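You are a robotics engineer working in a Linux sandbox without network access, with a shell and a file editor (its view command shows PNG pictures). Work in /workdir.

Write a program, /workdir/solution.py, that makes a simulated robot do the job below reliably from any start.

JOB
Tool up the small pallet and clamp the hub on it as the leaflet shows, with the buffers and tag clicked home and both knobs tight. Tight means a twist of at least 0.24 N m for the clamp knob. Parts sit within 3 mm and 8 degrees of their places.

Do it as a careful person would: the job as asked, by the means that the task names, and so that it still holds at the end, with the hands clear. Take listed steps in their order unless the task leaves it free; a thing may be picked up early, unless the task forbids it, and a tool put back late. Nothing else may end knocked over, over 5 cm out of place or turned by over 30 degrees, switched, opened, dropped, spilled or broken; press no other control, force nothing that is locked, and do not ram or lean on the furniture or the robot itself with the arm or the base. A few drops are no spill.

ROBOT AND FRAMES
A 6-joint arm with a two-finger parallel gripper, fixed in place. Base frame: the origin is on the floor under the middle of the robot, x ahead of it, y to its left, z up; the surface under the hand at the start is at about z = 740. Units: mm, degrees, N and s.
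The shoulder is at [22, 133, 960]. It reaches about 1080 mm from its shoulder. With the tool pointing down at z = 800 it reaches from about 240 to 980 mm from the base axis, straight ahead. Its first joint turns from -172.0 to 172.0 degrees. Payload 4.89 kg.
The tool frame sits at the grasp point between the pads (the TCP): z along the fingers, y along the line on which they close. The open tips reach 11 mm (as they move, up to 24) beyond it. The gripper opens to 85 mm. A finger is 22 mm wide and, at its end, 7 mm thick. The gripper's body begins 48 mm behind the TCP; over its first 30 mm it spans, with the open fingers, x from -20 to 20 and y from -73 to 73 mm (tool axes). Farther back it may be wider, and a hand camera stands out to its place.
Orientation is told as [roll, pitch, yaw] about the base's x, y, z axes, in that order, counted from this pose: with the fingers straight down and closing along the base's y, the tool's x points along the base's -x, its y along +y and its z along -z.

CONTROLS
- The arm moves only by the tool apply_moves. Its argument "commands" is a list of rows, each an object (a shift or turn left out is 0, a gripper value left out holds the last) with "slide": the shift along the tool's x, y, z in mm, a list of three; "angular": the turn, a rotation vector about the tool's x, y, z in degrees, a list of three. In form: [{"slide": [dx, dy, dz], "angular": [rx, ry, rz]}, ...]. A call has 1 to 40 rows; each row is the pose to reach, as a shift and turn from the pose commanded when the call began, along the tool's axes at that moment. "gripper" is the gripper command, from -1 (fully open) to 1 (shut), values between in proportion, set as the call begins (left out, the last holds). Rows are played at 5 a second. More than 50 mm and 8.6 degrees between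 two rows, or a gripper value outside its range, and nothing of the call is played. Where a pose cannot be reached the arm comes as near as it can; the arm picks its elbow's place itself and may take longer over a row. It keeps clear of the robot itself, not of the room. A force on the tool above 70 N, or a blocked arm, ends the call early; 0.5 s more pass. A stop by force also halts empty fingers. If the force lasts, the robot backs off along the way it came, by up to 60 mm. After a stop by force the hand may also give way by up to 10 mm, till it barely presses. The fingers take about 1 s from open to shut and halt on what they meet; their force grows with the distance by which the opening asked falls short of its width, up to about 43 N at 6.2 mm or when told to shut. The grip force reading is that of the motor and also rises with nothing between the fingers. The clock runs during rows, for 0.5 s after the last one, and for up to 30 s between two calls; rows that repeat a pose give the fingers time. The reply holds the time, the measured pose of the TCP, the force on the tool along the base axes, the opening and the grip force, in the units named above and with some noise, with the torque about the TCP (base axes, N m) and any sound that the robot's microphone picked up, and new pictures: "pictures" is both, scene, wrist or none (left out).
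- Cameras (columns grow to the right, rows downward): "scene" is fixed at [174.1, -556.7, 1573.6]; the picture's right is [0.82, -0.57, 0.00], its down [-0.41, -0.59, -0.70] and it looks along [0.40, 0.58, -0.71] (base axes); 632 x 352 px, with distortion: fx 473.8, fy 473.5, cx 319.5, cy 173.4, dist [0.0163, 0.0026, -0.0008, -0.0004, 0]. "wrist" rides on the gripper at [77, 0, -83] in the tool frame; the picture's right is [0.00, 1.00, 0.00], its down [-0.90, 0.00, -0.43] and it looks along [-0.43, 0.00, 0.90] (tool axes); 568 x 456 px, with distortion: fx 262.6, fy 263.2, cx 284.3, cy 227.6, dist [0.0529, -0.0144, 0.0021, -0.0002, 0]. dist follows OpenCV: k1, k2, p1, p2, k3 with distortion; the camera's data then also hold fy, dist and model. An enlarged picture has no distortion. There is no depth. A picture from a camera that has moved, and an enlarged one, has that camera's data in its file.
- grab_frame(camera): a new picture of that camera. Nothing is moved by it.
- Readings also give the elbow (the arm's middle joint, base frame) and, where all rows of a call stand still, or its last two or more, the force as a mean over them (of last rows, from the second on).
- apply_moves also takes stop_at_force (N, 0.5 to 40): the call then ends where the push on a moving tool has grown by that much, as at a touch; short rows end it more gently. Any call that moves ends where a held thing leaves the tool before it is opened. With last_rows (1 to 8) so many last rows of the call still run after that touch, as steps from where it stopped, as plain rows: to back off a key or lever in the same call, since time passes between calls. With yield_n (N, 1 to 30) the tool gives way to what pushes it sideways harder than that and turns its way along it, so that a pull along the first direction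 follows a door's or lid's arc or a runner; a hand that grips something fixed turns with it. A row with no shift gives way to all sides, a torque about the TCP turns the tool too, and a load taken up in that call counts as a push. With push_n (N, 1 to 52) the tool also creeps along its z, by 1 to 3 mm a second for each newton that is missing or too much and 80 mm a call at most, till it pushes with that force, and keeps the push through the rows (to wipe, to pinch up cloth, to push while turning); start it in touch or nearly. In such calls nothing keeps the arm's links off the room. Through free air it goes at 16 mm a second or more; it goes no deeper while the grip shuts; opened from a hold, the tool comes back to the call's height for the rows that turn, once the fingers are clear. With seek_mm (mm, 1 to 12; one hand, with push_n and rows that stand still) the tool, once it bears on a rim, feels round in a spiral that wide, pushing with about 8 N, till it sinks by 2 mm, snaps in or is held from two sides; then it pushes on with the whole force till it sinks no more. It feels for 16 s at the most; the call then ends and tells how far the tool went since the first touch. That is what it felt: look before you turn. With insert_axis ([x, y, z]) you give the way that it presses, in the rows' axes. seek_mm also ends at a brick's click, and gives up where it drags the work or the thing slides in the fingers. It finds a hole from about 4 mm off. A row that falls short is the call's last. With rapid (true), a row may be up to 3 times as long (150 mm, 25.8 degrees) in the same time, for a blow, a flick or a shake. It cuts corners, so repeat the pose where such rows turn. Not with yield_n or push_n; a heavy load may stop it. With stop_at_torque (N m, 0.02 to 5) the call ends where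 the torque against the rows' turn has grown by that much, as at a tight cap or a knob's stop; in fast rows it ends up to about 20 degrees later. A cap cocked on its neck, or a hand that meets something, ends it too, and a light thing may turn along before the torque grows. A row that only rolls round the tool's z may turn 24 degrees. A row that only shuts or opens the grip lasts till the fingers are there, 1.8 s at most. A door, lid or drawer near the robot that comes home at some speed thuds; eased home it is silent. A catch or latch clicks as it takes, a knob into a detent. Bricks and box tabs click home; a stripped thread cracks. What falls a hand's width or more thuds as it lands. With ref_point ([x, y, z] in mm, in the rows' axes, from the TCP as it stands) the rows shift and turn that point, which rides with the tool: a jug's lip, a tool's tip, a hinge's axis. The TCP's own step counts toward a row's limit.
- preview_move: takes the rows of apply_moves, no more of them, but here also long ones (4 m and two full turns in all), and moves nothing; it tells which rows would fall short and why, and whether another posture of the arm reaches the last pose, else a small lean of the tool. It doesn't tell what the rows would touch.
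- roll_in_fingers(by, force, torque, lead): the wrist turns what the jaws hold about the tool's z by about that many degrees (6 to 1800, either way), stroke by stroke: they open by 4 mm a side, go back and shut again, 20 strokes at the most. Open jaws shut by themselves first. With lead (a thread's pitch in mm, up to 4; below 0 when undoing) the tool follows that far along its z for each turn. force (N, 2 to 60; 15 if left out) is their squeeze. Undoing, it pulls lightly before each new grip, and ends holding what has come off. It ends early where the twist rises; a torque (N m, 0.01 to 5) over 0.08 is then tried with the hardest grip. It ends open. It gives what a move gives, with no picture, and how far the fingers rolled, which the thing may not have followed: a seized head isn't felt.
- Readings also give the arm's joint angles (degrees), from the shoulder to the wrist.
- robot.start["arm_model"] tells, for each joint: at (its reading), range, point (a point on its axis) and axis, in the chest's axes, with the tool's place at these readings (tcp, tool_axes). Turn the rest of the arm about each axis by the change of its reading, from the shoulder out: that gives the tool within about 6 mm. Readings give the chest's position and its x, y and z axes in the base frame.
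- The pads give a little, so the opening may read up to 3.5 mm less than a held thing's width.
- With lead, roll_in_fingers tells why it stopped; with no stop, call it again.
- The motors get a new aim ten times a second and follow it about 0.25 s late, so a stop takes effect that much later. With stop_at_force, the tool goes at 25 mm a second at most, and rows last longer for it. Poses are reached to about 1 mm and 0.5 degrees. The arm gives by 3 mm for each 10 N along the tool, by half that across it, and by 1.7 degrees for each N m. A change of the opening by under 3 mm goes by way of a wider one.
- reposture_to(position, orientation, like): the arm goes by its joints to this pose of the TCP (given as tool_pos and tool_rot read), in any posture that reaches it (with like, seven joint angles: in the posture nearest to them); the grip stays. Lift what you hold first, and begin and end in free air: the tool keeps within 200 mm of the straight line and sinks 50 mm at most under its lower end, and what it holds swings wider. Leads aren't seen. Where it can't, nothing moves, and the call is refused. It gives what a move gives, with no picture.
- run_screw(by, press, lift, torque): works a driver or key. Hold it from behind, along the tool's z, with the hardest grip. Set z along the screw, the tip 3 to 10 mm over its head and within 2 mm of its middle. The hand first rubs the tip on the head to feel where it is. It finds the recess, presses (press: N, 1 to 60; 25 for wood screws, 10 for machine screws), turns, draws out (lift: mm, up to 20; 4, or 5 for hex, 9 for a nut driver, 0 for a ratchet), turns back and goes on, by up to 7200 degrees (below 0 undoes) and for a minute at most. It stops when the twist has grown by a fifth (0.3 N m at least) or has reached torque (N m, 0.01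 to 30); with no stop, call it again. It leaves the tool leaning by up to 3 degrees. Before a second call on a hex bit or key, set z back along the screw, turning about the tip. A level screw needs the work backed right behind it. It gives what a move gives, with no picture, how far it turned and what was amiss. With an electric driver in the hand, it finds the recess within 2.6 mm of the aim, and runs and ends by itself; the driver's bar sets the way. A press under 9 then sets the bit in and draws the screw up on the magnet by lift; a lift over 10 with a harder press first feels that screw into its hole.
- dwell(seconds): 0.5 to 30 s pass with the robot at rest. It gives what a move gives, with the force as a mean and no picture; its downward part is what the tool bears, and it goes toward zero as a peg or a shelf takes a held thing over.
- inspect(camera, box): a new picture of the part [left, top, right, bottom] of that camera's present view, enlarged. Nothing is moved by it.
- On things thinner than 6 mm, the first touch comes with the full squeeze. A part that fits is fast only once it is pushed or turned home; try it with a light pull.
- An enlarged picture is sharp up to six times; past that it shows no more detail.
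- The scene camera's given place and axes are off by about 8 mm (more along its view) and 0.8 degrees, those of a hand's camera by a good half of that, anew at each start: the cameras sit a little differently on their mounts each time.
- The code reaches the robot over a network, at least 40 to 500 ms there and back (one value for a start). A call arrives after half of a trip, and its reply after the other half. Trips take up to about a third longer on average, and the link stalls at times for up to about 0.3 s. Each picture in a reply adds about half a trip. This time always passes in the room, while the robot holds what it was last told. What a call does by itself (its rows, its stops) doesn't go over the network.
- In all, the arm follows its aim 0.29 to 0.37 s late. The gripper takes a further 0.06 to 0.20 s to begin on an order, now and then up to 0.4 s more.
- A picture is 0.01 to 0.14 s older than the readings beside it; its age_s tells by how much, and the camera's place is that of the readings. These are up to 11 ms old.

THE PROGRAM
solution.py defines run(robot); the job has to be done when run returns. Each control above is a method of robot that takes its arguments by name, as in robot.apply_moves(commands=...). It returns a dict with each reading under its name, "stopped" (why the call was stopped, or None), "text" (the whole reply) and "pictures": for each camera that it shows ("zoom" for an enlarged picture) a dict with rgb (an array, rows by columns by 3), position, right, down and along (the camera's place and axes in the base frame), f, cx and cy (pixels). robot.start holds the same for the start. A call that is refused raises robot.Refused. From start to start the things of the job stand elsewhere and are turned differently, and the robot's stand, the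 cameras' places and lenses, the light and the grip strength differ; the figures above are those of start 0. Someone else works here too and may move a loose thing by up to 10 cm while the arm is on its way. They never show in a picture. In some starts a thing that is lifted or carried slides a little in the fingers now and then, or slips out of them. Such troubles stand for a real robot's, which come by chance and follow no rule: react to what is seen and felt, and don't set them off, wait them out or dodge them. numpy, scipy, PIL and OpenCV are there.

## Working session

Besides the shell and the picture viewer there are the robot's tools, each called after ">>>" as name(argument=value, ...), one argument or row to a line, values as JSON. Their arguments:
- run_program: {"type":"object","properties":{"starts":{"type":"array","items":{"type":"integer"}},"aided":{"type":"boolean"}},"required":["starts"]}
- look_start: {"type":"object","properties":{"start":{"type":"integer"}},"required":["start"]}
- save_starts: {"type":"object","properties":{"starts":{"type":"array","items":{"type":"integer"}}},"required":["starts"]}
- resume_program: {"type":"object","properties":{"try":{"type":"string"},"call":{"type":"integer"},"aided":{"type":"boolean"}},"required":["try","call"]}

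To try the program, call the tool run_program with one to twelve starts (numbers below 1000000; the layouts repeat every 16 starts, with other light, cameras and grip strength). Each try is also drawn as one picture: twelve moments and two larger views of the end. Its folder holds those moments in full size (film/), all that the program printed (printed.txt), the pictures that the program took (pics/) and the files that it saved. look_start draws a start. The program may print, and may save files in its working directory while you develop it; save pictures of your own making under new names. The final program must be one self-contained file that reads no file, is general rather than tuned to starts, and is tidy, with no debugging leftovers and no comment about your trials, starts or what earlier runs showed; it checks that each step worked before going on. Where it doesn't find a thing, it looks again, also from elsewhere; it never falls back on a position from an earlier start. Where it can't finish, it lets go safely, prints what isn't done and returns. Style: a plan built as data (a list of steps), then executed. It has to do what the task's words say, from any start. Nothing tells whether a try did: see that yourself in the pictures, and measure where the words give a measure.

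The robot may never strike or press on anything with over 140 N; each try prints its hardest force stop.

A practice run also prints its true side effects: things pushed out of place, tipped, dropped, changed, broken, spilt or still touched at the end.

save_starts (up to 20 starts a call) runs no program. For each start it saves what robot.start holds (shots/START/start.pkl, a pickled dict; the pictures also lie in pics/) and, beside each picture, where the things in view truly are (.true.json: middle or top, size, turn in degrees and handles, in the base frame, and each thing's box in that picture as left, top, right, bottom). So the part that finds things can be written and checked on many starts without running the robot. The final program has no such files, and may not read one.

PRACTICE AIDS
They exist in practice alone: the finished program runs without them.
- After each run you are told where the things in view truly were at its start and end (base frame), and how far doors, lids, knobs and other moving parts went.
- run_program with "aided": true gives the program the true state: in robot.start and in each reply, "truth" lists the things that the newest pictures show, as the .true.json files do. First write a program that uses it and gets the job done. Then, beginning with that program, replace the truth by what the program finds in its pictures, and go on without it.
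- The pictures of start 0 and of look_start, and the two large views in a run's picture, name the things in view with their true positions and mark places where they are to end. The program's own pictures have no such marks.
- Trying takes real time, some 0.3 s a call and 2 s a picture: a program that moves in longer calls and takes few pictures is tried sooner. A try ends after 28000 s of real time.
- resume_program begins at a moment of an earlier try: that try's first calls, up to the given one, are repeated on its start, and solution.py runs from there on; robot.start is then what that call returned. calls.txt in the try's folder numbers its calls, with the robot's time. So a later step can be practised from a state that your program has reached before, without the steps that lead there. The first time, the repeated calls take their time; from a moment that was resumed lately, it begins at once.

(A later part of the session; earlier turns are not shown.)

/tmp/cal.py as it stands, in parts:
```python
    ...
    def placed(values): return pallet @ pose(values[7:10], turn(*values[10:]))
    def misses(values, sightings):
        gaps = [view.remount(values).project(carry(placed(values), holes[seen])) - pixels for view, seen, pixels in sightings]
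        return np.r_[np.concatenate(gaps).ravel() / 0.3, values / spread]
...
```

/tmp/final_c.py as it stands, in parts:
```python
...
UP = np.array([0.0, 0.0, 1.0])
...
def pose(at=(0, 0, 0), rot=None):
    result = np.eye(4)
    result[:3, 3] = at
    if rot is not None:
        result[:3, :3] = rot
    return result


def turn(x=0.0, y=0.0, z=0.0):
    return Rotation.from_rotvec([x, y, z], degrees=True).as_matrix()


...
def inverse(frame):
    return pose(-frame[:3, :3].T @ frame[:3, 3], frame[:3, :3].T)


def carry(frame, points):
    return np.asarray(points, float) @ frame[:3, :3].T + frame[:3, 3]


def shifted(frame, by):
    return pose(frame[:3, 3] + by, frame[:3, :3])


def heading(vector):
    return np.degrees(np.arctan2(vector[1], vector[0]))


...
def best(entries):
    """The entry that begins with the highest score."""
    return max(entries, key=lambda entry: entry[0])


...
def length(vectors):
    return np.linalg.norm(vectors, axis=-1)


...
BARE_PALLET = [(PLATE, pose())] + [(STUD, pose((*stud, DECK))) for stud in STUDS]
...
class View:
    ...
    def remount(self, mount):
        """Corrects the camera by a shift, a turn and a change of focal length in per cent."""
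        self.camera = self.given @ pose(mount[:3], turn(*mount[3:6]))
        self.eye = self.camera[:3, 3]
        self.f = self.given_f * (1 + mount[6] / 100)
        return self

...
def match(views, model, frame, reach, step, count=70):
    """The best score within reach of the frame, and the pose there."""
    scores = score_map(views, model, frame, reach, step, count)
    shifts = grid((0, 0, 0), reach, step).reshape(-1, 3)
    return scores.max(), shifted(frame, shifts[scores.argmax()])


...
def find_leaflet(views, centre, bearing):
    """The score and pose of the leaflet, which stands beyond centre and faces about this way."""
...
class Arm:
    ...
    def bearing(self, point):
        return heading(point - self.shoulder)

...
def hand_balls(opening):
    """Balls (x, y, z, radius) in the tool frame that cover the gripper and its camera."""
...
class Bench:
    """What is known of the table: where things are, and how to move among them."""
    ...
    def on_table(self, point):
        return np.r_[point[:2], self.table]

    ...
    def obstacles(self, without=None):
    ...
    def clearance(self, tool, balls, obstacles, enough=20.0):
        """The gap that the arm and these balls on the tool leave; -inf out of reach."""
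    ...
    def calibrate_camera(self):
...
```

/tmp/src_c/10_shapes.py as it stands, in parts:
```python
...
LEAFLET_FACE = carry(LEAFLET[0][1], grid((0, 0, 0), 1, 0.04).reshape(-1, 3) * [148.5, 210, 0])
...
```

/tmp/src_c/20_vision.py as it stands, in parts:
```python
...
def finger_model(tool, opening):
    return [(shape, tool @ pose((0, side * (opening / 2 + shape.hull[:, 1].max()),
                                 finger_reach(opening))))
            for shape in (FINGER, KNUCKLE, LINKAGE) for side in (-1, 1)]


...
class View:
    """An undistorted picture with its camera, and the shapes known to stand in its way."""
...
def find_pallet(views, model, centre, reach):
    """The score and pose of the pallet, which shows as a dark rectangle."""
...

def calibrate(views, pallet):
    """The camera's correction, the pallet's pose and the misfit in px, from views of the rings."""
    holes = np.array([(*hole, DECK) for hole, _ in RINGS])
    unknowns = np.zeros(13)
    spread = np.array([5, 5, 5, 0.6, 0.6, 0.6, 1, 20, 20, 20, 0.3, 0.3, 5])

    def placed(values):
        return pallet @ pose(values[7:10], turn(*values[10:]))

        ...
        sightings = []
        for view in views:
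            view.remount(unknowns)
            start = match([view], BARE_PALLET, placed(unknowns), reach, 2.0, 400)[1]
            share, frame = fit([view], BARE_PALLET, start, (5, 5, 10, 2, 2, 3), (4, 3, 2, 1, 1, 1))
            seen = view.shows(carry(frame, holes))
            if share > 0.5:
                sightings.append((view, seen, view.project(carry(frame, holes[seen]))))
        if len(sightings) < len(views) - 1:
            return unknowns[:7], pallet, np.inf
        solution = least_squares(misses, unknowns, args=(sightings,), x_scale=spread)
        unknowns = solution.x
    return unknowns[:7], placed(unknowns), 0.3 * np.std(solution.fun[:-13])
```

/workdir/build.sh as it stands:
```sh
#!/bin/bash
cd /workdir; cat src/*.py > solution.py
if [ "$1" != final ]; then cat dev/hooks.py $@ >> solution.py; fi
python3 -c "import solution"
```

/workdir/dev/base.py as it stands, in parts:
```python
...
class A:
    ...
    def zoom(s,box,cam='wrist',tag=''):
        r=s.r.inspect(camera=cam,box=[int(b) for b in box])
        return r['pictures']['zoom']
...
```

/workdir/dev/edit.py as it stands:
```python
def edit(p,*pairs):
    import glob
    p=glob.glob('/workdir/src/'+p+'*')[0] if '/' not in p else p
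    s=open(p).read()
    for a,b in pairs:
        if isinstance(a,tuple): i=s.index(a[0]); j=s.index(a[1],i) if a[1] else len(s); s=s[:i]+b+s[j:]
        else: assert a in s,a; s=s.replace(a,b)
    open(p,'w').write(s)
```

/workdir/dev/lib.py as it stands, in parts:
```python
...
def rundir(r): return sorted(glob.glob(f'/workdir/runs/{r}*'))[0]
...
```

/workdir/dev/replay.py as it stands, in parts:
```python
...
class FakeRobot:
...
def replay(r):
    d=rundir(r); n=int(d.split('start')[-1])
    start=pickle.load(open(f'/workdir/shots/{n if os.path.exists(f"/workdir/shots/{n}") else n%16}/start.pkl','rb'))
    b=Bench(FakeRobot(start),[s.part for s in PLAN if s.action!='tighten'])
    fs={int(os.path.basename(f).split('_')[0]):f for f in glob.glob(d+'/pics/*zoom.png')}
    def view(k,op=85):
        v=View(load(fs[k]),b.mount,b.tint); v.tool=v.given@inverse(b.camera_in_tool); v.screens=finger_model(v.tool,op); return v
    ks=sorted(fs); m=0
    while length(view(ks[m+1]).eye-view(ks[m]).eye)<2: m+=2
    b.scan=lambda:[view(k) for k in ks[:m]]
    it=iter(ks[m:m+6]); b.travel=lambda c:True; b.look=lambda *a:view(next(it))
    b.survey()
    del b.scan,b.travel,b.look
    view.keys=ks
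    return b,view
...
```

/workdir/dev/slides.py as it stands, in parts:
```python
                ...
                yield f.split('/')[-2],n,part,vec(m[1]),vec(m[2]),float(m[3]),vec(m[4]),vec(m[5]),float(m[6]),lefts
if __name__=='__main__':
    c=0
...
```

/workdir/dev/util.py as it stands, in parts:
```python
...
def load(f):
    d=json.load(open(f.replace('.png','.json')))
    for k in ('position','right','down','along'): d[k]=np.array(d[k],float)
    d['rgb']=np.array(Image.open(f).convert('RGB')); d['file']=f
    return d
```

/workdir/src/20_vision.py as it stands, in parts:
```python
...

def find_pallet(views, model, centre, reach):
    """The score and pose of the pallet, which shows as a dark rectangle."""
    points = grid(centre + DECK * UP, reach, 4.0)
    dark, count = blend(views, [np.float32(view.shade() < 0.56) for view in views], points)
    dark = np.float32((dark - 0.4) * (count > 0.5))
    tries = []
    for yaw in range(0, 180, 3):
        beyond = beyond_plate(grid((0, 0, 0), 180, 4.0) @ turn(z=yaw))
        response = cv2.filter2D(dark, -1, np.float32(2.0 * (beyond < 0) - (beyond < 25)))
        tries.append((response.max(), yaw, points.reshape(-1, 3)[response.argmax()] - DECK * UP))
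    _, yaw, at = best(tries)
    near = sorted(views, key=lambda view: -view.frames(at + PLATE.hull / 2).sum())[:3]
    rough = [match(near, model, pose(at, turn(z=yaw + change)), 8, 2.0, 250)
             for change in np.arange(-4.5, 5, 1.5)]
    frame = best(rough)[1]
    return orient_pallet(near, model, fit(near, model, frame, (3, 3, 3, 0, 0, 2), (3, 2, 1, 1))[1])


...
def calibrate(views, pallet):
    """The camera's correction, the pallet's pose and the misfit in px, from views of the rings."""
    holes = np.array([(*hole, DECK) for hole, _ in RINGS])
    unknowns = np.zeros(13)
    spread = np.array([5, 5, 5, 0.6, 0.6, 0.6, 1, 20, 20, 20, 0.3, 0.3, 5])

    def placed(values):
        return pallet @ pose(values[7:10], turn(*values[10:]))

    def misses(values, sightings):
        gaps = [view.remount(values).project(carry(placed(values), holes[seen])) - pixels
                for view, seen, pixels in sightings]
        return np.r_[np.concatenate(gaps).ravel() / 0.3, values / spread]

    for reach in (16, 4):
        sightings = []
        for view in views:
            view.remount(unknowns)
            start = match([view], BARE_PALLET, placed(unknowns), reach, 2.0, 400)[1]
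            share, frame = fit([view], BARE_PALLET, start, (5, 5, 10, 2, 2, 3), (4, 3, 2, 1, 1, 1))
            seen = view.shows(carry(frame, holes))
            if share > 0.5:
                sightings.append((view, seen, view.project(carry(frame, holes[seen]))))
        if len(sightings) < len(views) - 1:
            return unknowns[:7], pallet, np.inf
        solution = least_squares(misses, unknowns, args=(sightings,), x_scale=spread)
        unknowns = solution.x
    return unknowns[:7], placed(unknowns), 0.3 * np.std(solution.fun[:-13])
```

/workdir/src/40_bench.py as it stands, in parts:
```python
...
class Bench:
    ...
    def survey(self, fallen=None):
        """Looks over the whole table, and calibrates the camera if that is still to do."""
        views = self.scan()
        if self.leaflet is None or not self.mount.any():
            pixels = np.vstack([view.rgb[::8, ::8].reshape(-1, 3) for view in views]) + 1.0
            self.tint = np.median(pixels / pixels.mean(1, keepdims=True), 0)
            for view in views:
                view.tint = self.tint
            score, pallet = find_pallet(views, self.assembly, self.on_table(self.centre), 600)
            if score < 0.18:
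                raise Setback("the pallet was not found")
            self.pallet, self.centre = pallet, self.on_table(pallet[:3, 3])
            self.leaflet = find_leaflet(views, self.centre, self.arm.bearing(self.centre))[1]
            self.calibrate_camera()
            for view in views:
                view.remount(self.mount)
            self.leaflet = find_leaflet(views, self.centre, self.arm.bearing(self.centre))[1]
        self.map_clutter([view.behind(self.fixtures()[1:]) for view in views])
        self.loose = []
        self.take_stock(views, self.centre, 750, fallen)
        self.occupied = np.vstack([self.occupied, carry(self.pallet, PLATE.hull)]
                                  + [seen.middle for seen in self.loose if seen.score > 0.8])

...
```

```bash
cd /workdir && cat > /tmp/cal2.py <<'E'
# caches, for runs 028..039, the tint, the mount and the pallet's pose
exec(open('/workdir/dev/replay.py').read())
import pickle,sys
cv2.setNumThreads(1)
def setup(r):
    d=rundir(r); n=int(d.split('start')[-1])
    start=pickle.load(open(f'/workdir/shots/{n%16}/start.pkl','rb'))
    b=Bench(FakeRobot(start),[])
    fs={int(os.path.basename(f).split('_')[0]):f for f in glob.glob(d+'/pics/*zoom.png')}
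    def view(k,op=85):
        v=View(load(fs[k]),b.mount,b.tint); v.tool=v.given@inverse(b.camera_in_tool); v.screens=finger_model(v.tool,op); return v
    ks=sorted(fs); V=[view(k) for k in ks[:34]]; m=0
    while length(V[m+1].eye-V[m].eye)<2: m+=2
    scan,cal=V[:m],V[m:m+6]
    pixels = np.vstack([v.rgb[::8, ::8].reshape(-1, 3) for v in scan]) + 1.0
    tint = np.median(pixels / pixels.mean(1, keepdims=True), 0)
    for v in V: v.tint=tint
    return b,scan,cal
RUNS=[os.path.basename(d) for d in sorted(glob.glob('/workdir/runs/0*')) if (28<=int(os.path.basename(d)[:3])<=34 or 37<=int(os.path.basename(d)[:3])<=39)]
if __name__=='__main__':
    k=int(sys.argv[1]); out={}
    src=open('/workdir/src/20_vision.py').read()
    s=src[src.index('def calibrate'):].replace('(16, 4)','(16, 8, 4, 4)').replace('len(views) - 1','1')
    exec(s)
    for r in RUNS[k::2]:
        b,scan,cal=setup(r)
        score,p=find_pallet(scan,b.assembly,b.on_table(b.centre),600)
        mount,pal,mis=calibrate(cal,p)
        print(r,round(score,2),(p-pal)[:3,3],mount,round(mis,2),flush=True); out[r]=(mount,pal)
    pickle.dump(out,open(f'/tmp/mounts{k}.pkl','wb'))
E
export OMP_NUM_THREADS=1 OPENBLAS_NUM_THREADS=1; time (python3 /tmp/cal2.py 0 > /tmp/c0.txt 2>&1 & python3 /tmp/cal2.py 1 > /tmp/c1.txt 2>&1; wait); sort /tmp/c0.txt /tmp/c1.txt
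```

```text
028_start48000 0.84 [-0.04 -4.21 -7.05] [ 2.14  0.8  -4.77 -0.11  0.23  0.24 -0.96] 0.12
028_start48017 0.78 [-6.4  -2.88  6.01] [ 0.47  0.95 10.38 -0.29 -0.23 -0.12 -0.22] 0.19
028_start48034 0.84 [-1.76  1.96  3.25] [ 0.79  1.39  5.44  0.41 -0.39 -0.44 -0.35] 0.13
028_start48051 0.78 [-8.23  2.8  -0.25] [-5.48  4.83  2.47  0.41 -0.44 -0.05  0.07] 0.18
028_start48068 0.84 [-1.87 -1.64 -6.6 ] [ 6.27  3.46 -4.21 -0.22 -0.78 -0.31  0.02] 0.17
028_start48085 0.51 [ 5.49 -2.58 -5.06] [ -1.54   0.59 -13.31   0.07   0.14  -0.76  -0.08] 0.17
029_start48102 0.81 [-0.97  2.65 -1.48] [-2.63 -1.95  2.55 -0.08 -0.24 -0.13 -0.16] 0.11
029_start48119 0.81 [ 5.09 -0.78 -5.94] [ 4.59  0.5  -5.66  0.23 -0.08 -0.13 -0.43] 0.15
029_start48136 0.74 [-2.89 -0.79  5.32] [-1.53 -1.06  7.55 -0.03  0.31  0.27 -0.2 ] 0.15
029_start48153 0.85 [-0.61 -0.99 -1.89] [-3.26  2.34 -1.92  0.07  0.44  0.06  0.23] 0.15
029_start48170 0.76 [-1.4  -0.55  2.44] [-2.71  2.83  3.49  0.32  0.22  0.53 -0.32] 0.16
030_start48187 0.82 [ 0.41 -4.85 -1.28] [-0.69  1.06 -0.05 -0.14  0.59 -0.21 -0.17] 0.12
030_start48204 0.71 [ 3.18  0.35 -5.08] [ 0.07 -1.04 -7.57 -0.25 -0.06 -0.36 -0.67] 0.09
030_start48221 0.53 [-4.33  3.71  4.49] [-2.83 -0.23 11.5  -0.46  0.24 -0.28  0.17] 0.14
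030_start48238 0.72 [-2.39  1.15  4.87] [-1.44 -0.52 13.38  0.31 -0.03 -0.09 -0.34] 0.13
030_start48255 0.8 [-1.24  6.88 -1.07] [-3.75  0.82 -3.18 -0.04 -0.56 -0.02 -0.1 ] 0.1
031_start118455 0.52 [ 6.9  -2.4   1.14] [ 2.46 -9.31  4.65 -0.12  0.33  0.4  -0.32] 0.16
031_start254917 0.64 [ 4.75 -3.    0.32] [ 2.35 -0.54 -2.24  0.09  0.48  0.13 -0.45] 0.13
031_start377290 0.87 [ 3.07 -0.71 -1.15] [ 1.08 -1.75 -3.29 -0.07  0.17  0.07 -0.  ] 0.1
031_start582761 0.76 [ 1.83 -4.36 -0.48] [ 1.95  3.16 -1.85  0.26  0.39  0.22 -0.19] 0.09
031_start731203 0.79 [-5.39 -4.28 -8.53] [ 2.53  9.3  -7.86 -0.02 -0.39  0.27 -0.39] 0.13
031_start849132 0.84 [-1.82 -0.21  1.35] [ 1.7  -0.98  1.18 -0.43 -0.14 -0.35 -0.64] 0.15
031_start906638 0.87 [-1.02 -1.26  9.99] [ 0.29 -1.74 10.48  0.22  0.08 -0.19 -0.49] 0.13
032_start268404 0.84 [-0.43  0.08  0.3 ] [-1.77 -3.03  1.95 -0.41  0.22  0.52 -0.26] 0.12
032_start415217 0.45 [ 0.22 -6.83  1.36] [ 2.91 -0.83  7.32 -0.17 -0.24 -0.02  0.28] 0.15
032_start640000 0.84 [-5.11  2.63  1.86] [-1.18  0.58  0.2  -0.65 -0.21  0.    0.28] 0.16
032_start731203 0.74 [-6.29 -5.37 -7.02] [ 2.24  9.2  -8.66 -0.07 -0.34  0.25 -0.17] 0.1
032_start771510 0.88 [-0.19 -6.05  4.21] [ 5.37  2.17  4.11  0.25  0.11 -0.38 -0.07] 0.14
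032_start93682 0.82 [-2.86 -5.75  6.57] [ 3.15  1.04  8.57 -0.1  -0.01  0.13 -0.1 ] 0.13
033_start160807 0.89 [-2.85  6.02  0.03] [-4.88 -0.69  0.87 -0.04 -0.29 -0.15 -0.29] 0.21
033_start224009 0.85 [-0.76 -2.07  1.36] [ 1.66  3.07  2.34  0.32 -0.01  0.14 -0.13] 0.17
033_start500005 0.83 [-3.67 -0.83  1.22] [-0.37  4.31  0.68 -0.04 -0.06 -0.37  0.09] 0.16
033_start712010 0.84 [ 0.3   4.99 -0.55] [-0.4  -4.19 -3.19 -0.44 -0.56  0.28  0.53] 0.16
033_start880008 0.84 [ 4.88 -0.25 -1.51] [ 0.77 -6.05 -2.46 -0.32  0.16 -0.31  0.28] 0.12
034_start344014 0.86 [ 0.35 -2.49 -1.42] [ 2.41  1.37 -2.36 -0.11  0.    0.07 -0.18] 0.16
034_start456012 0.84 [-0.49 -2.13 -0.68] [-0.34  2.94 -0.33  0.21  0.24 -0.09  0.14] 0.14
034_start608013 0.83 [-5.93  1.52  0.09] [-1.49  2.25 -0.45 -0.46 -0.28 -0.04  0.23] 0.25
034_start96011 0.85 [-0.23 -0.93 -0.56] [ 0.32 -0.19  0.52 -0.16  0.06 -0.05 -0.47] 0.12
034_start992015 0.83 [ 1.31  2.19 -4.1 ] [ 0.31 -1.59 -4.76 -0.24 -0.22 -0.03  0.25] 0.17
037_start560000 0.85 [-5.18  0.25  6.29] [-1.82  2.44  7.89  0.07  0.25  0.09 -0.12] 0.19
037_start560017 0.88 [ 1.59 -1.62 -6.88] [ 1.21  0.83 -6.79 -0.13  0.1  -0.14  0.09] 0.19
037_start560034 0.9 [-3.08  0.15  0.09] [-1.37  2.35  2.14  0.03 -0.2   0.59 -0.24] 0.22
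037_start560051 0.77 [ 5.19  8.8  -1.04] [-0.84 -7.01 -5.85  0.21 -0.02  0.07  0.11] 0.18
037_start560068 0.86 [-6.51  0.64  1.46] [-1.77  2.55  4.34 -0.17 -0.51 -0.03  0.13] 0.13
037_start560085 0.84 [-0.94 -1.6  -0.53] [ 1.54  3.07 -1.18  0.15 -0.04  0.16 -0.17] 0.1
038_start560102 0.66 [ 1.79  0.43 -6.27] [-1.09 -1.91 -8.46  0.16  0.31 -0.77  0.11] 0.13
038_start560119 0.81 [-2.47  0.74 -3.25] [ 0.26  3.63 -5.23 -0.09 -0.34 -0.14 -0.14] 0.12
038_start560136 0.85 [-2.16  0.46  4.09] [-3.41  1.31  3.9   0.19  0.28 -0.05 -0.02] 0.11
038_start560153 0.83 [ 4.15  3.08 -5.4 ] [-1.89 -3.55 -5.54 -0.18  0.11  0.17  0.26] 0.11
038_start560170 0.63 [-0.37  1.89 -3.76] [ 0.79  2.37 -7.01 -0.24 -0.46 -0.27 -0.2 ] 0.08
039_start560187 0.28 [ 2.23 -8.32  1.86] [ 1.41  1.98 16.3   0.04 -0.13 -0.04 -0.01] 0.2
039_start560204 0.3 [-5.85  2.09 -1.13] [ -1.67   4.65 -12.84  -0.25  -0.05  -0.19  -0.88] 0.18
039_start560221 0.84 [-1.77 -1.83 -3.2 ] [ 0.13 -0.39  0.15 -0.48  0.21  0.03 -0.54] 0.17
039_start560238 0.25 [-2.58 -8.6  -0.73] [ 5.75 -0.5  18.54  0.13  0.39 -0.03 -0.06] 0.15
039_start560255 0.83 [-3.91 -0.67 -1.37] [ 0.63  1.34 -3.14 -0.59 -0.12 -0.08  0.33] 0.14
real	1m10.596s
user	2m8.072s
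sys	0m1.148s
```

```bash
cd /workdir && cat > /tmp/cal3.py <<'E'
# perturbs the camera data of saved pictures by large mount errors; runs find_pallet + calibrate
import sys; __name__='x'
exec(open('/tmp/cal2.py').read())
import inspect as I
k=int(sys.argv[1]); M={**pickle.load(open('/tmp/mounts0.pkl','rb')),**pickle.load(open('/tmp/mounts1.pkl','rb'))}
T=lambda m: pose(m[:3],turn(*m[3:6]))
for i,r in list(enumerate(RUNS))[k::2]:
    b,scan,cal=setup(r); m,pal=M[r]; rng=np.random.default_rng(i)
    true=[v.given@T(m) for v in scan+cal]
    for dz in (rng.uniform(-24,-10),rng.uniform(10,24),rng.uniform(-10,10)):
        m2=np.r_[rng.normal(0,5.5,2),dz,rng.normal(0,0.5,3),m[6]]
        for v,t in zip(scan+cal,true): v.given=t@inverse(T(m2)); v.remount(np.zeros(7)); v.cache={q:w for q,w in v.cache.items() if not isinstance(q,tuple)}
        t0=time.process_time()
        extra=[range(-24,25,8)] if len(I.signature(find_pallet).parameters)>4 else []
        score,p=find_pallet(scan,b.assembly,b.on_table(b.centre),600,*extra)
        mount,pl,mis=calibrate(cal,p)
        ok=score>0.18 and mis<0.6
        print(r,'OK ' if ok else 'BAD',m2[:3],'score',round(score,2),'mis',round(mis,2),'dm',(mount-m2)[:3],'dp',(pl-pal)[:3,3],round(time.process_time()-t0,1),flush=True)
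E
cat > /tmp/runcal.sh <<'E'
export OMP_NUM_THREADS=1 OPENBLAS_NUM_THREADS=1
python3 /tmp/cal3.py 0 > /tmp/c0.txt 2>&1 & python3 /tmp/cal3.py 1 > /tmp/c1.txt 2>&1; wait; sort /tmp/c0.txt /tmp/c1.txt > /tmp/$1.txt
grep -c OK /tmp/$1.txt; grep -c BAD /tmp/$1.txt; grep -v "OK" /tmp/$1.txt | head -${2:-12}
E
time bash /tmp/runcal.sh old
```

```text
105
60
028_start48000 BAD [  0.58  -2.95 -15.08] score 0.43 mis inf dm [-0.58  2.95 15.08] dp [ 7.11  5.84 -1.44] 1.4
028_start48017 BAD [ -7.17   4.98 -16.83] score 0.41 mis inf dm [ 7.17 -4.98 16.83] dp [-2.83  4.2  -2.51] 1.3
028_start48017 BAD [ 2.01  1.62 23.31] score 0.21 mis inf dm [ -2.01  -1.62 -23.31] dp [ -1.51 -12.22   0.54] 1.2
028_start48034 BAD [-13.43   9.9  -20.34] score 0.32 mis inf dm [13.43 -9.9  20.34] dp [-10.87  14.07  -1.17] 1.3
028_start48051 BAD [ -3.12  -2.49 -22.8 ] score 0.2 mis inf dm [ 3.12  2.49 22.8 ] dp [-13.52  15.8   -1.93] 1.3
028_start48051 BAD [-4.76 18.28 13.32] score 0.46 mis inf dm [  4.76 -18.28 -13.32] dp [-15.41 -15.53   3.56] 1.2
028_start48068 BAD [ 2.81 -8.21  9.52] score 0.53 mis inf dm [-2.81  8.21 -9.52] dp [13.02 16.32  3.29] 1.1
029_start48102 BAD [ -0.76   5.58 -16.47] score 0.25 mis inf dm [ 0.76 -5.58 16.47] dp [3.76 5.41 0.35] 1.3
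029_start48119 BAD [-2.71 -3.41 22.56] score 0.19 mis inf dm [  2.71   3.41 -22.56] dp [-4.47 -4.26  0.09] 1.1
029_start48136 BAD [ -1.93 -12.72 -19.42] score 0.24 mis inf dm [ 1.93 12.72 19.42] dp [12.23 18.2  -2.45] 1.3
029_start48136 BAD [ 5.26  7.66 23.82] score 0.18 mis inf dm [ -5.26  -7.66 -23.82] dp [-11.35  -0.83  -0.15] 1.1
030_start48187 BAD [  4.11 -10.16  16.99] score 0.25 mis inf dm [ -4.11  10.16 -16.99] dp [11.87  3.79  0.47] 1.2
real	1m57.409s
user	3m45.292s
sys	0m1.592s
```

```bash
cd /workdir && python3 - <<'E'
exec(open('dev/edit.py').read())
edit('20',('''def find_pallet(views, model, centre, reach):
    """The score and pose of the pallet, which shows as a dark rectangle."""
''','''def find_pallet(views, model, centre, reach, rises=(0,)):
    """The score and pose of the pallet, a dark rectangle that may seem raised by these amounts."""
'''),
('''    rough = [match(near, model, pose(at, turn(z=yaw + change)), 8, 2.0, 250)
             for change in np.arange(-4.5, 5, 1.5)]
''','''    rough = [match(near, model, pose(at + rise * UP, turn(z=yaw + change)),
                   8 + 0.5 * abs(rise), 2.0, 250)
             for change, rise in product(np.arange(-4.5, 5, 1.5), rises)]
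'''),
('''    spread = np.array([5, 5, 5, 0.6, 0.6, 0.6, 1, 20, 20, 20, 0.3, 0.3, 5])''',
 '''    spread = np.array([5, 5, 8, 0.6, 0.6, 0.6, 1, 20, 20, 20, 0.3, 0.3, 5])'''),
('''    for reach in (16, 4):
        sightings = []
        for view in views:
            view.remount(unknowns)
            start = match([view], BARE_PALLET, placed(unknowns), reach, 2.0, 400)[1]
''','''    for reach, rises in ((32, (-8, 0, 8)), (12, (0,)), (4, (0,))):
        sightings = []
        for view in views:
            view.remount(unknowns)
            start = best(match([view], BARE_PALLET, shifted(placed(unknowns), rise * UP),
                               reach, 2.0, 400) for rise in rises)[1]
'''),
('''        if len(sightings) < len(views) - 1:
            return unknowns[:7], pallet, np.inf
        solution = least_squares(misses, unknowns, args=(sightings,), x_scale=spread)
        unknowns = solution.x
    return unknowns[:7], placed(unknowns), 0.3 * np.std(solution.fun[:-13])
''','''        if sightings:
            unknowns = least_squares(misses, unknowns, args=(sightings,), x_scale=spread).x
    if len(sightings) < len(views) - 1:
        return unknowns[:7], pallet, np.inf
    return unknowns[:7], placed(unknowns), 0.3 * np.std(misses(unknowns, sightings)[:-13])
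'''))
edit('40',('''            score, pallet = find_pallet(views, self.assembly, self.on_table(self.centre), 600)
''','''            score, pallet = find_pallet(views, self.assembly, self.on_table(self.centre), 600,
                                        rises=range(-24, 25, 8))
'''))
E
time bash /tmp/runcal.sh new 30; sort -t' ' -k1,1 /tmp/new.txt | python3 -c "
import sys,re,numpy as np
R=[]
for l in sys.stdin:
    a=[np.array(x.split(),float) for x in re.findall(r'\[(.*?)\]',l)]
    R.append([float(re.search(r'score (\S+)',l)[1]),float(re.search(r'mis (\S+)',l)[1]),*a[1],*a[2],float(l.split()[-1])])
np.set_printoptions(suppress=True,precision=2,linewidth=150)
print(np.percentile(R,[0,5,50,95,100],axis=0))"
```

```text
165
0
[[ 0.37  0.08 -0.05 -0.04 -0.81 -0.01 -0.01 -0.04  2.  ]
 [ 0.44  0.09 -0.02 -0.02 -0.2   0.    0.   -0.02  2.1 ]
 [ 0.71  0.14  0.    0.   -0.01  0.    0.    0.    2.3 ]
 [ 0.86  0.21  0.02  0.03  0.18 -0.    0.    0.02  2.5 ]
 [ 0.88  0.25  0.03  0.06  0.34  0.    0.01  0.03  2.7 ]]
real	3m19.953s
user	6m24.264s
sys	0m6.442s
```

```bash
cd /workdir && cat > /tmp/cal4.py <<'E'
import sys; __name__='x'
exec(open('/tmp/cal2.py').read())
k=int(sys.argv[1]); M={**pickle.load(open('/tmp/mounts0.pkl','rb')),**pickle.load(open('/tmp/mounts1.pkl','rb'))}
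T=lambda m: pose(m[:3],turn(*m[3:6]))
for i,r in list(enumerate(RUNS[-32:]))[k::2]:
    b,scan,cal=setup(r); m,pal=M[r]; rng=np.random.default_rng(i)
    true=[v.given@T(m) for v in scan]
    c=b.on_table(pal[:3,3])
    s0,L0=find_leaflet([v.remount(m) for v in scan],c,b.arm.bearing(c)); out=f'{r[9:]} {s0:.2f}'
    for dz in (rng.uniform(-22,-12),rng.uniform(12,22)):
        m2=np.r_[rng.normal(0,5.5,2),dz,rng.normal(0,0.5,3),m[6]]
        for v,t in zip(scan,true): v.given=t@inverse(T(m2)); v.remount(np.zeros(7)); v.cache={q:w for q,w in v.cache.items() if not isinstance(q,tuple)}
        s,L=find_leaflet(scan,c,b.arm.bearing(c))
        out+=f' | dz {dz:.0f} {s:.2f} off {length(carry(L,LEAFLET_FACE)-carry(L0,LEAFLET_FACE)).max():.0f} {(inverse(L0)@L)[:2,3].round()}'
    print(out,flush=True)
E
export OMP_NUM_THREADS=1 OPENBLAS_NUM_THREADS=1; time (python3 /tmp/cal4.py 0 > /tmp/c0.txt 2>&1 & python3 /tmp/cal4.py 1 > /tmp/c1.txt 2>&1; wait); sort /tmp/c0.txt /tmp/c1.txt; grep -n -A8 "^LEAFLET" src/10_shapes.py
```

```text
160807 0.81 | dz -17 0.68 off 20 [ 2. 16.] | dz 15 0.52 off 17 [ -3. -13.]
224009 0.83 | dz -16 0.74 off 15 [ 5. 10.] | dz 21 0.50 off 12 [ -2. -11.]
268404 0.84 | dz -16 0.59 off 11 [ 4. -6.] | dz 15 0.56 off 16 [-8. -1.]
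344014 0.85 | dz -21 0.60 off 13 [10. -4.] | dz 17 0.53 off 20 [-17.   7.]
415217 0.83 | dz -17 0.60 off 19 [17. -2.] | dz 22 0.50 off 14 [-5. -4.]
456012 0.87 | dz -19 0.69 off 7 [7. 2.] | dz 21 0.58 off 8 [-3.  7.]
500005 0.82 | dz -19 0.50 off 8 [-3.  7.] | dz 22 0.37 off 336 [ 76. 318.]
560000 0.81 | dz -16 0.61 off 4 [ 1. -2.] | dz 16 0.55 off 11 [-7.  1.]
560017 0.86 | dz -14 0.63 off 7 [5. 5.] | dz 14 0.62 off 19 [-6. 13.]
560034 0.81 | dz -18 0.61 off 20 [19. -2.] | dz 19 0.53 off 7 [ 2. -3.]
560051 0.86 | dz -18 0.69 off 18 [ 9. 12.] | dz 21 0.60 off 13 [-5. 10.]
560068 0.85 | dz -19 0.54 off 14 [  6. -12.] | dz 17 0.54 off 12 [ 2. 12.]
560085 0.81 | dz -14 0.48 off 15 [-14.  -0.] | dz 18 0.53 off 13 [-2. 11.]
560102 0.83 | dz -18 0.61 off 27 [11. 21.] | dz 14 0.51 off 11 [-3. -9.]
560119 0.83 | dz -15 0.69 off 21 [15. 12.] | dz 18 0.56 off 6 [-1. -6.]
560136 0.81 | dz -19 0.60 off 8 [ 6. -0.] | dz 16 0.53 off 16 [-13.  -1.]
560153 0.83 | dz -20 0.74 off 22 [20.  3.] | dz 12 0.64 off 12 [-8.  7.]
560170 0.86 | dz -17 0.71 off 5 [ 3. -4.] | dz 14 0.60 off 13 [-10.  -8.]
560187 0.76 | dz -15 0.60 off 14 [14.  0.] | dz 15 0.44 off 10 [-4.  5.]
560204 0.83 | dz -13 0.73 off 9 [ 9. -2.] | dz 21 0.54 off 15 [-10.  10.]
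560221 0.84 | dz -21 0.62 off 10 [9. 2.] | dz 17 0.66 off 15 [-13.   1.]
560238 0.85 | dz -20 0.63 off 12 [10. -4.] | dz 16 0.51 off 11 [2. 3.]
560255 0.79 | dz -13 0.64 off 12 [12.  1.] | dz 13 0.50 off 22 [-12. -16.]
608013 0.83 | dz -13 0.61 off 17 [15.  3.] | dz 21 0.41 off 21 [-13.   2.]
640000 0.85 | dz -19 0.63 off 28 [28.  1.] | dz 15 0.55 off 11 [-6. -8.]
712010 0.89 | dz -13 0.73 off 13 [4. 9.] | dz 15 0.56 off 13 [-9.  2.]
731203 0.85 | dz -21 0.62 off 9 [ 6. -1.] | dz 14 0.65 off 18 [15.  7.]
771510 0.87 | dz -13 0.72 off 8 [-3. -6.] | dz 17 0.50 off 14 [5. 9.]
880008 0.84 | dz -12 0.61 off 13 [2. 3.] | dz 14 0.59 off 14 [-11.  -7.]
93682 0.84 | dz -14 0.60 off 11 [5. 5.] | dz 20 0.48 off 8 [-5. -4.]
96011 0.83 | dz -14 0.62 off 26 [19. 10.] | dz 16 0.59 off 18 [ -5. -15.]
992015 0.82 | dz -15 0.62 off 12 [7. 8.] | dz 20 0.38 off 37 [12. 30.]
189:LEAFLET = [(box(297, 420, -1, 0, bright=-1), pose(rot=turn(y=-62)) @ pose((148.5, 0, 0)))]
190:LEAFLET_FACE = carry(LEAFLET[0][1], grid((0, 0, 0), 1, 0.04).reshape(-1, 3) * [148.5, 210, 0])
191-
192-
193-def beyond_plate(points):
194-    """How far points in the pallet's frame lie beyond its outline."""
195-    return (np.abs(points) - PLATE.hull.max(0))[..., :2].max(-1)
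196-
197-
198-def alone(part):
real	2m32.305s
user	4m57.576s
sys	0m0.563s
```

```bash
cd /workdir && cat > /tmp/cal5.py <<'E'
import sys; __name__='x'
exec(open('/tmp/cal2.py').read())
k=int(sys.argv[1]); M={**pickle.load(open('/tmp/mounts0.pkl','rb')),**pickle.load(open('/tmp/mounts1.pkl','rb'))}
for i,r in list(enumerate(RUNS[-16:]))[k::2]:
    b,scan,cal=setup(r); m,pal=M[r]
    c=b.on_table(pal[:3,3])
    s0,L0=find_leaflet([v.remount(m) for v in scan],c,b.arm.bearing(c))
    b.pallet=pose(pal[:3,3],turn(z=heading(pal[:3,0]))); b.leaflet=L0; true=b.obstacles(); out=r[9:]
    for off in (0,15,30):
        b.leaflet=L0@pose((off,0,0)); b.arm.aim=scan[-1].tool; gaps=[]
        def go(path,*a,**k):
            gaps.append(min(b.clearance(t,hand_balls(85),true,200) for t in path)); b.arm.aim=path[-1]
        b.arm.go=go; b.look=lambda *a:None
        try: b.calibrate_camera()
        except AttributeError: pass
        except Setback as e: out+=str(e)
        out+=f' | {np.round(gaps).astype(int)}'
    print(out,flush=True)
E
export OMP_NUM_THREADS=1 OPENBLAS_NUM_THREADS=1; time (python3 /tmp/cal5.py 0 > /tmp/c0.txt 2>&1 & python3 /tmp/cal5.py 1 > /tmp/c1.txt 2>&1; wait); sort /tmp/c0.txt /tmp/c1.txt
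```

```text
560000 | [117 114 114  95  97 111] | [117 114 114  95  97 111] | [117 114 114  95  97 111]
560017 | [119 112 113  91  95 111] | [119 112 113  91  95 111] | [119 112 113  91  95 111]
560034 | [110 110 123  78  87 125] | [110 110 123  78  87 125] | [110 110 123  78  87 125]
560051 | [115 115 115  96 100 111] | [115 115 115  96 100 111] | [115 115 115  96 100 111]
560068 | [121 111 113  88  93 111] | [121 111 113  88  93 111] | [121 111 113  88  93 111]
560085 | [124 110 112  85  90 111] | [124 110 112  85  90 111] | [124 110 112  85  90 111]
560102 | [112 110 125  79  87 123] | [112 110 125  79  87 123] | [112 110 125  79  87 123]
560119 | [110 110 122  78  87 122] | [110 110 122  78  87 122] | [110 110 122  78  87 122]
560136 | [119 112 113  90  94 111] | [119 112 113  90  94 111] | [119 112 113  90  94 111]
560153 | [110 110 123  78  87 125] | [110 110 123  78  87 125] | [110 110 123  78  87 125]
560170 | [121 111 113  88  92 111] | [121 111 113  88  92 111] | [121 111 113  88  92 111]
560187 | [125 110 112  83  89 111] | [125 110 112  83  89 111] | [125 110 112  83  89 111]
560204 | [121 111 113  88  92 111] | [121 111 113  88  92 111] | [121 111 113  88  92 111]
560221 | [122 110 112  84  89 111] | [122 110 112  84  89 111] | [122 110 112  84  89 111]
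560238 | [127 110 112  79  86 111] | [127 110 112  79  86 111] | [127 110 112  79  86 111]
560255 | [124 110 112  84  90 111] | [124 110 112  84  90 111] | [124 110 112  84  90 111]
real	0m35.743s
user	1m9.907s
sys	0m0.331s
```

```bash
cd /workdir && ./build.sh final; awk 'length>100' solution.py; grep -n -i "hook\|truth\|open(\|imwrite\|pickle" solution.py; diff /tmp/final_c.py solution.py; cp solution.py /tmp/final_d.py; cp -r src /tmp/src_d
```

```text
653,654c653,654
< def find_pallet(views, model, centre, reach):
<     """The score and pose of the pallet, which shows as a dark rectangle."""
---
> def find_pallet(views, model, centre, reach, rises=(0,)):
>     """The score and pose of the pallet, a dark rectangle that may seem raised by these amounts."""
665,666c665,667
<     rough = [match(near, model, pose(at, turn(z=yaw + change)), 8, 2.0, 250)
<              for change in np.arange(-4.5, 5, 1.5)]
---
>     rough = [match(near, model, pose(at + rise * UP, turn(z=yaw + change)),
>                    8 + 0.5 * abs(rise), 2.0, 250)
>              for change, rise in product(np.arange(-4.5, 5, 1.5), rises)]
691c692
<     spread = np.array([5, 5, 5, 0.6, 0.6, 0.6, 1, 20, 20, 20, 0.3, 0.3, 5])
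---
>     spread = np.array([5, 5, 8, 0.6, 0.6, 0.6, 1, 20, 20, 20, 0.3, 0.3, 5])
701c702
<     for reach in (16, 4):
---
>     for reach, rises in ((32, (-8, 0, 8)), (12, (0,)), (4, (0,))):
705c706,707
<             start = match([view], BARE_PALLET, placed(unknowns), reach, 2.0, 400)[1]
---
>             start = best(match([view], BARE_PALLET, shifted(placed(unknowns), rise * UP),
>                                reach, 2.0, 400) for rise in rises)[1]
710,714c712,716
<         if len(sightings) < len(views) - 1:
<             return unknowns[:7], pallet, np.inf
<         solution = least_squares(misses, unknowns, args=(sightings,), x_scale=spread)
<         unknowns = solution.x
<     return unknowns[:7], placed(unknowns), 0.3 * np.std(solution.fun[:-13])
---
>         if sightings:
>             unknowns = least_squares(misses, unknowns, args=(sightings,), x_scale=spread).x
>     if len(sightings) < len(views) - 1:
>         return unknowns[:7], pallet, np.inf
>     return unknowns[:7], placed(unknowns), 0.3 * np.std(misses(unknowns, sightings)[:-13])
1192c1194,1195
<             score, pallet = find_pallet(views, self.assembly, self.on_table(self.centre), 600)
---
>             score, pallet = find_pallet(views, self.assembly, self.on_table(self.centre), 600,
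>                                         rises=range(-24, 25, 8))
```

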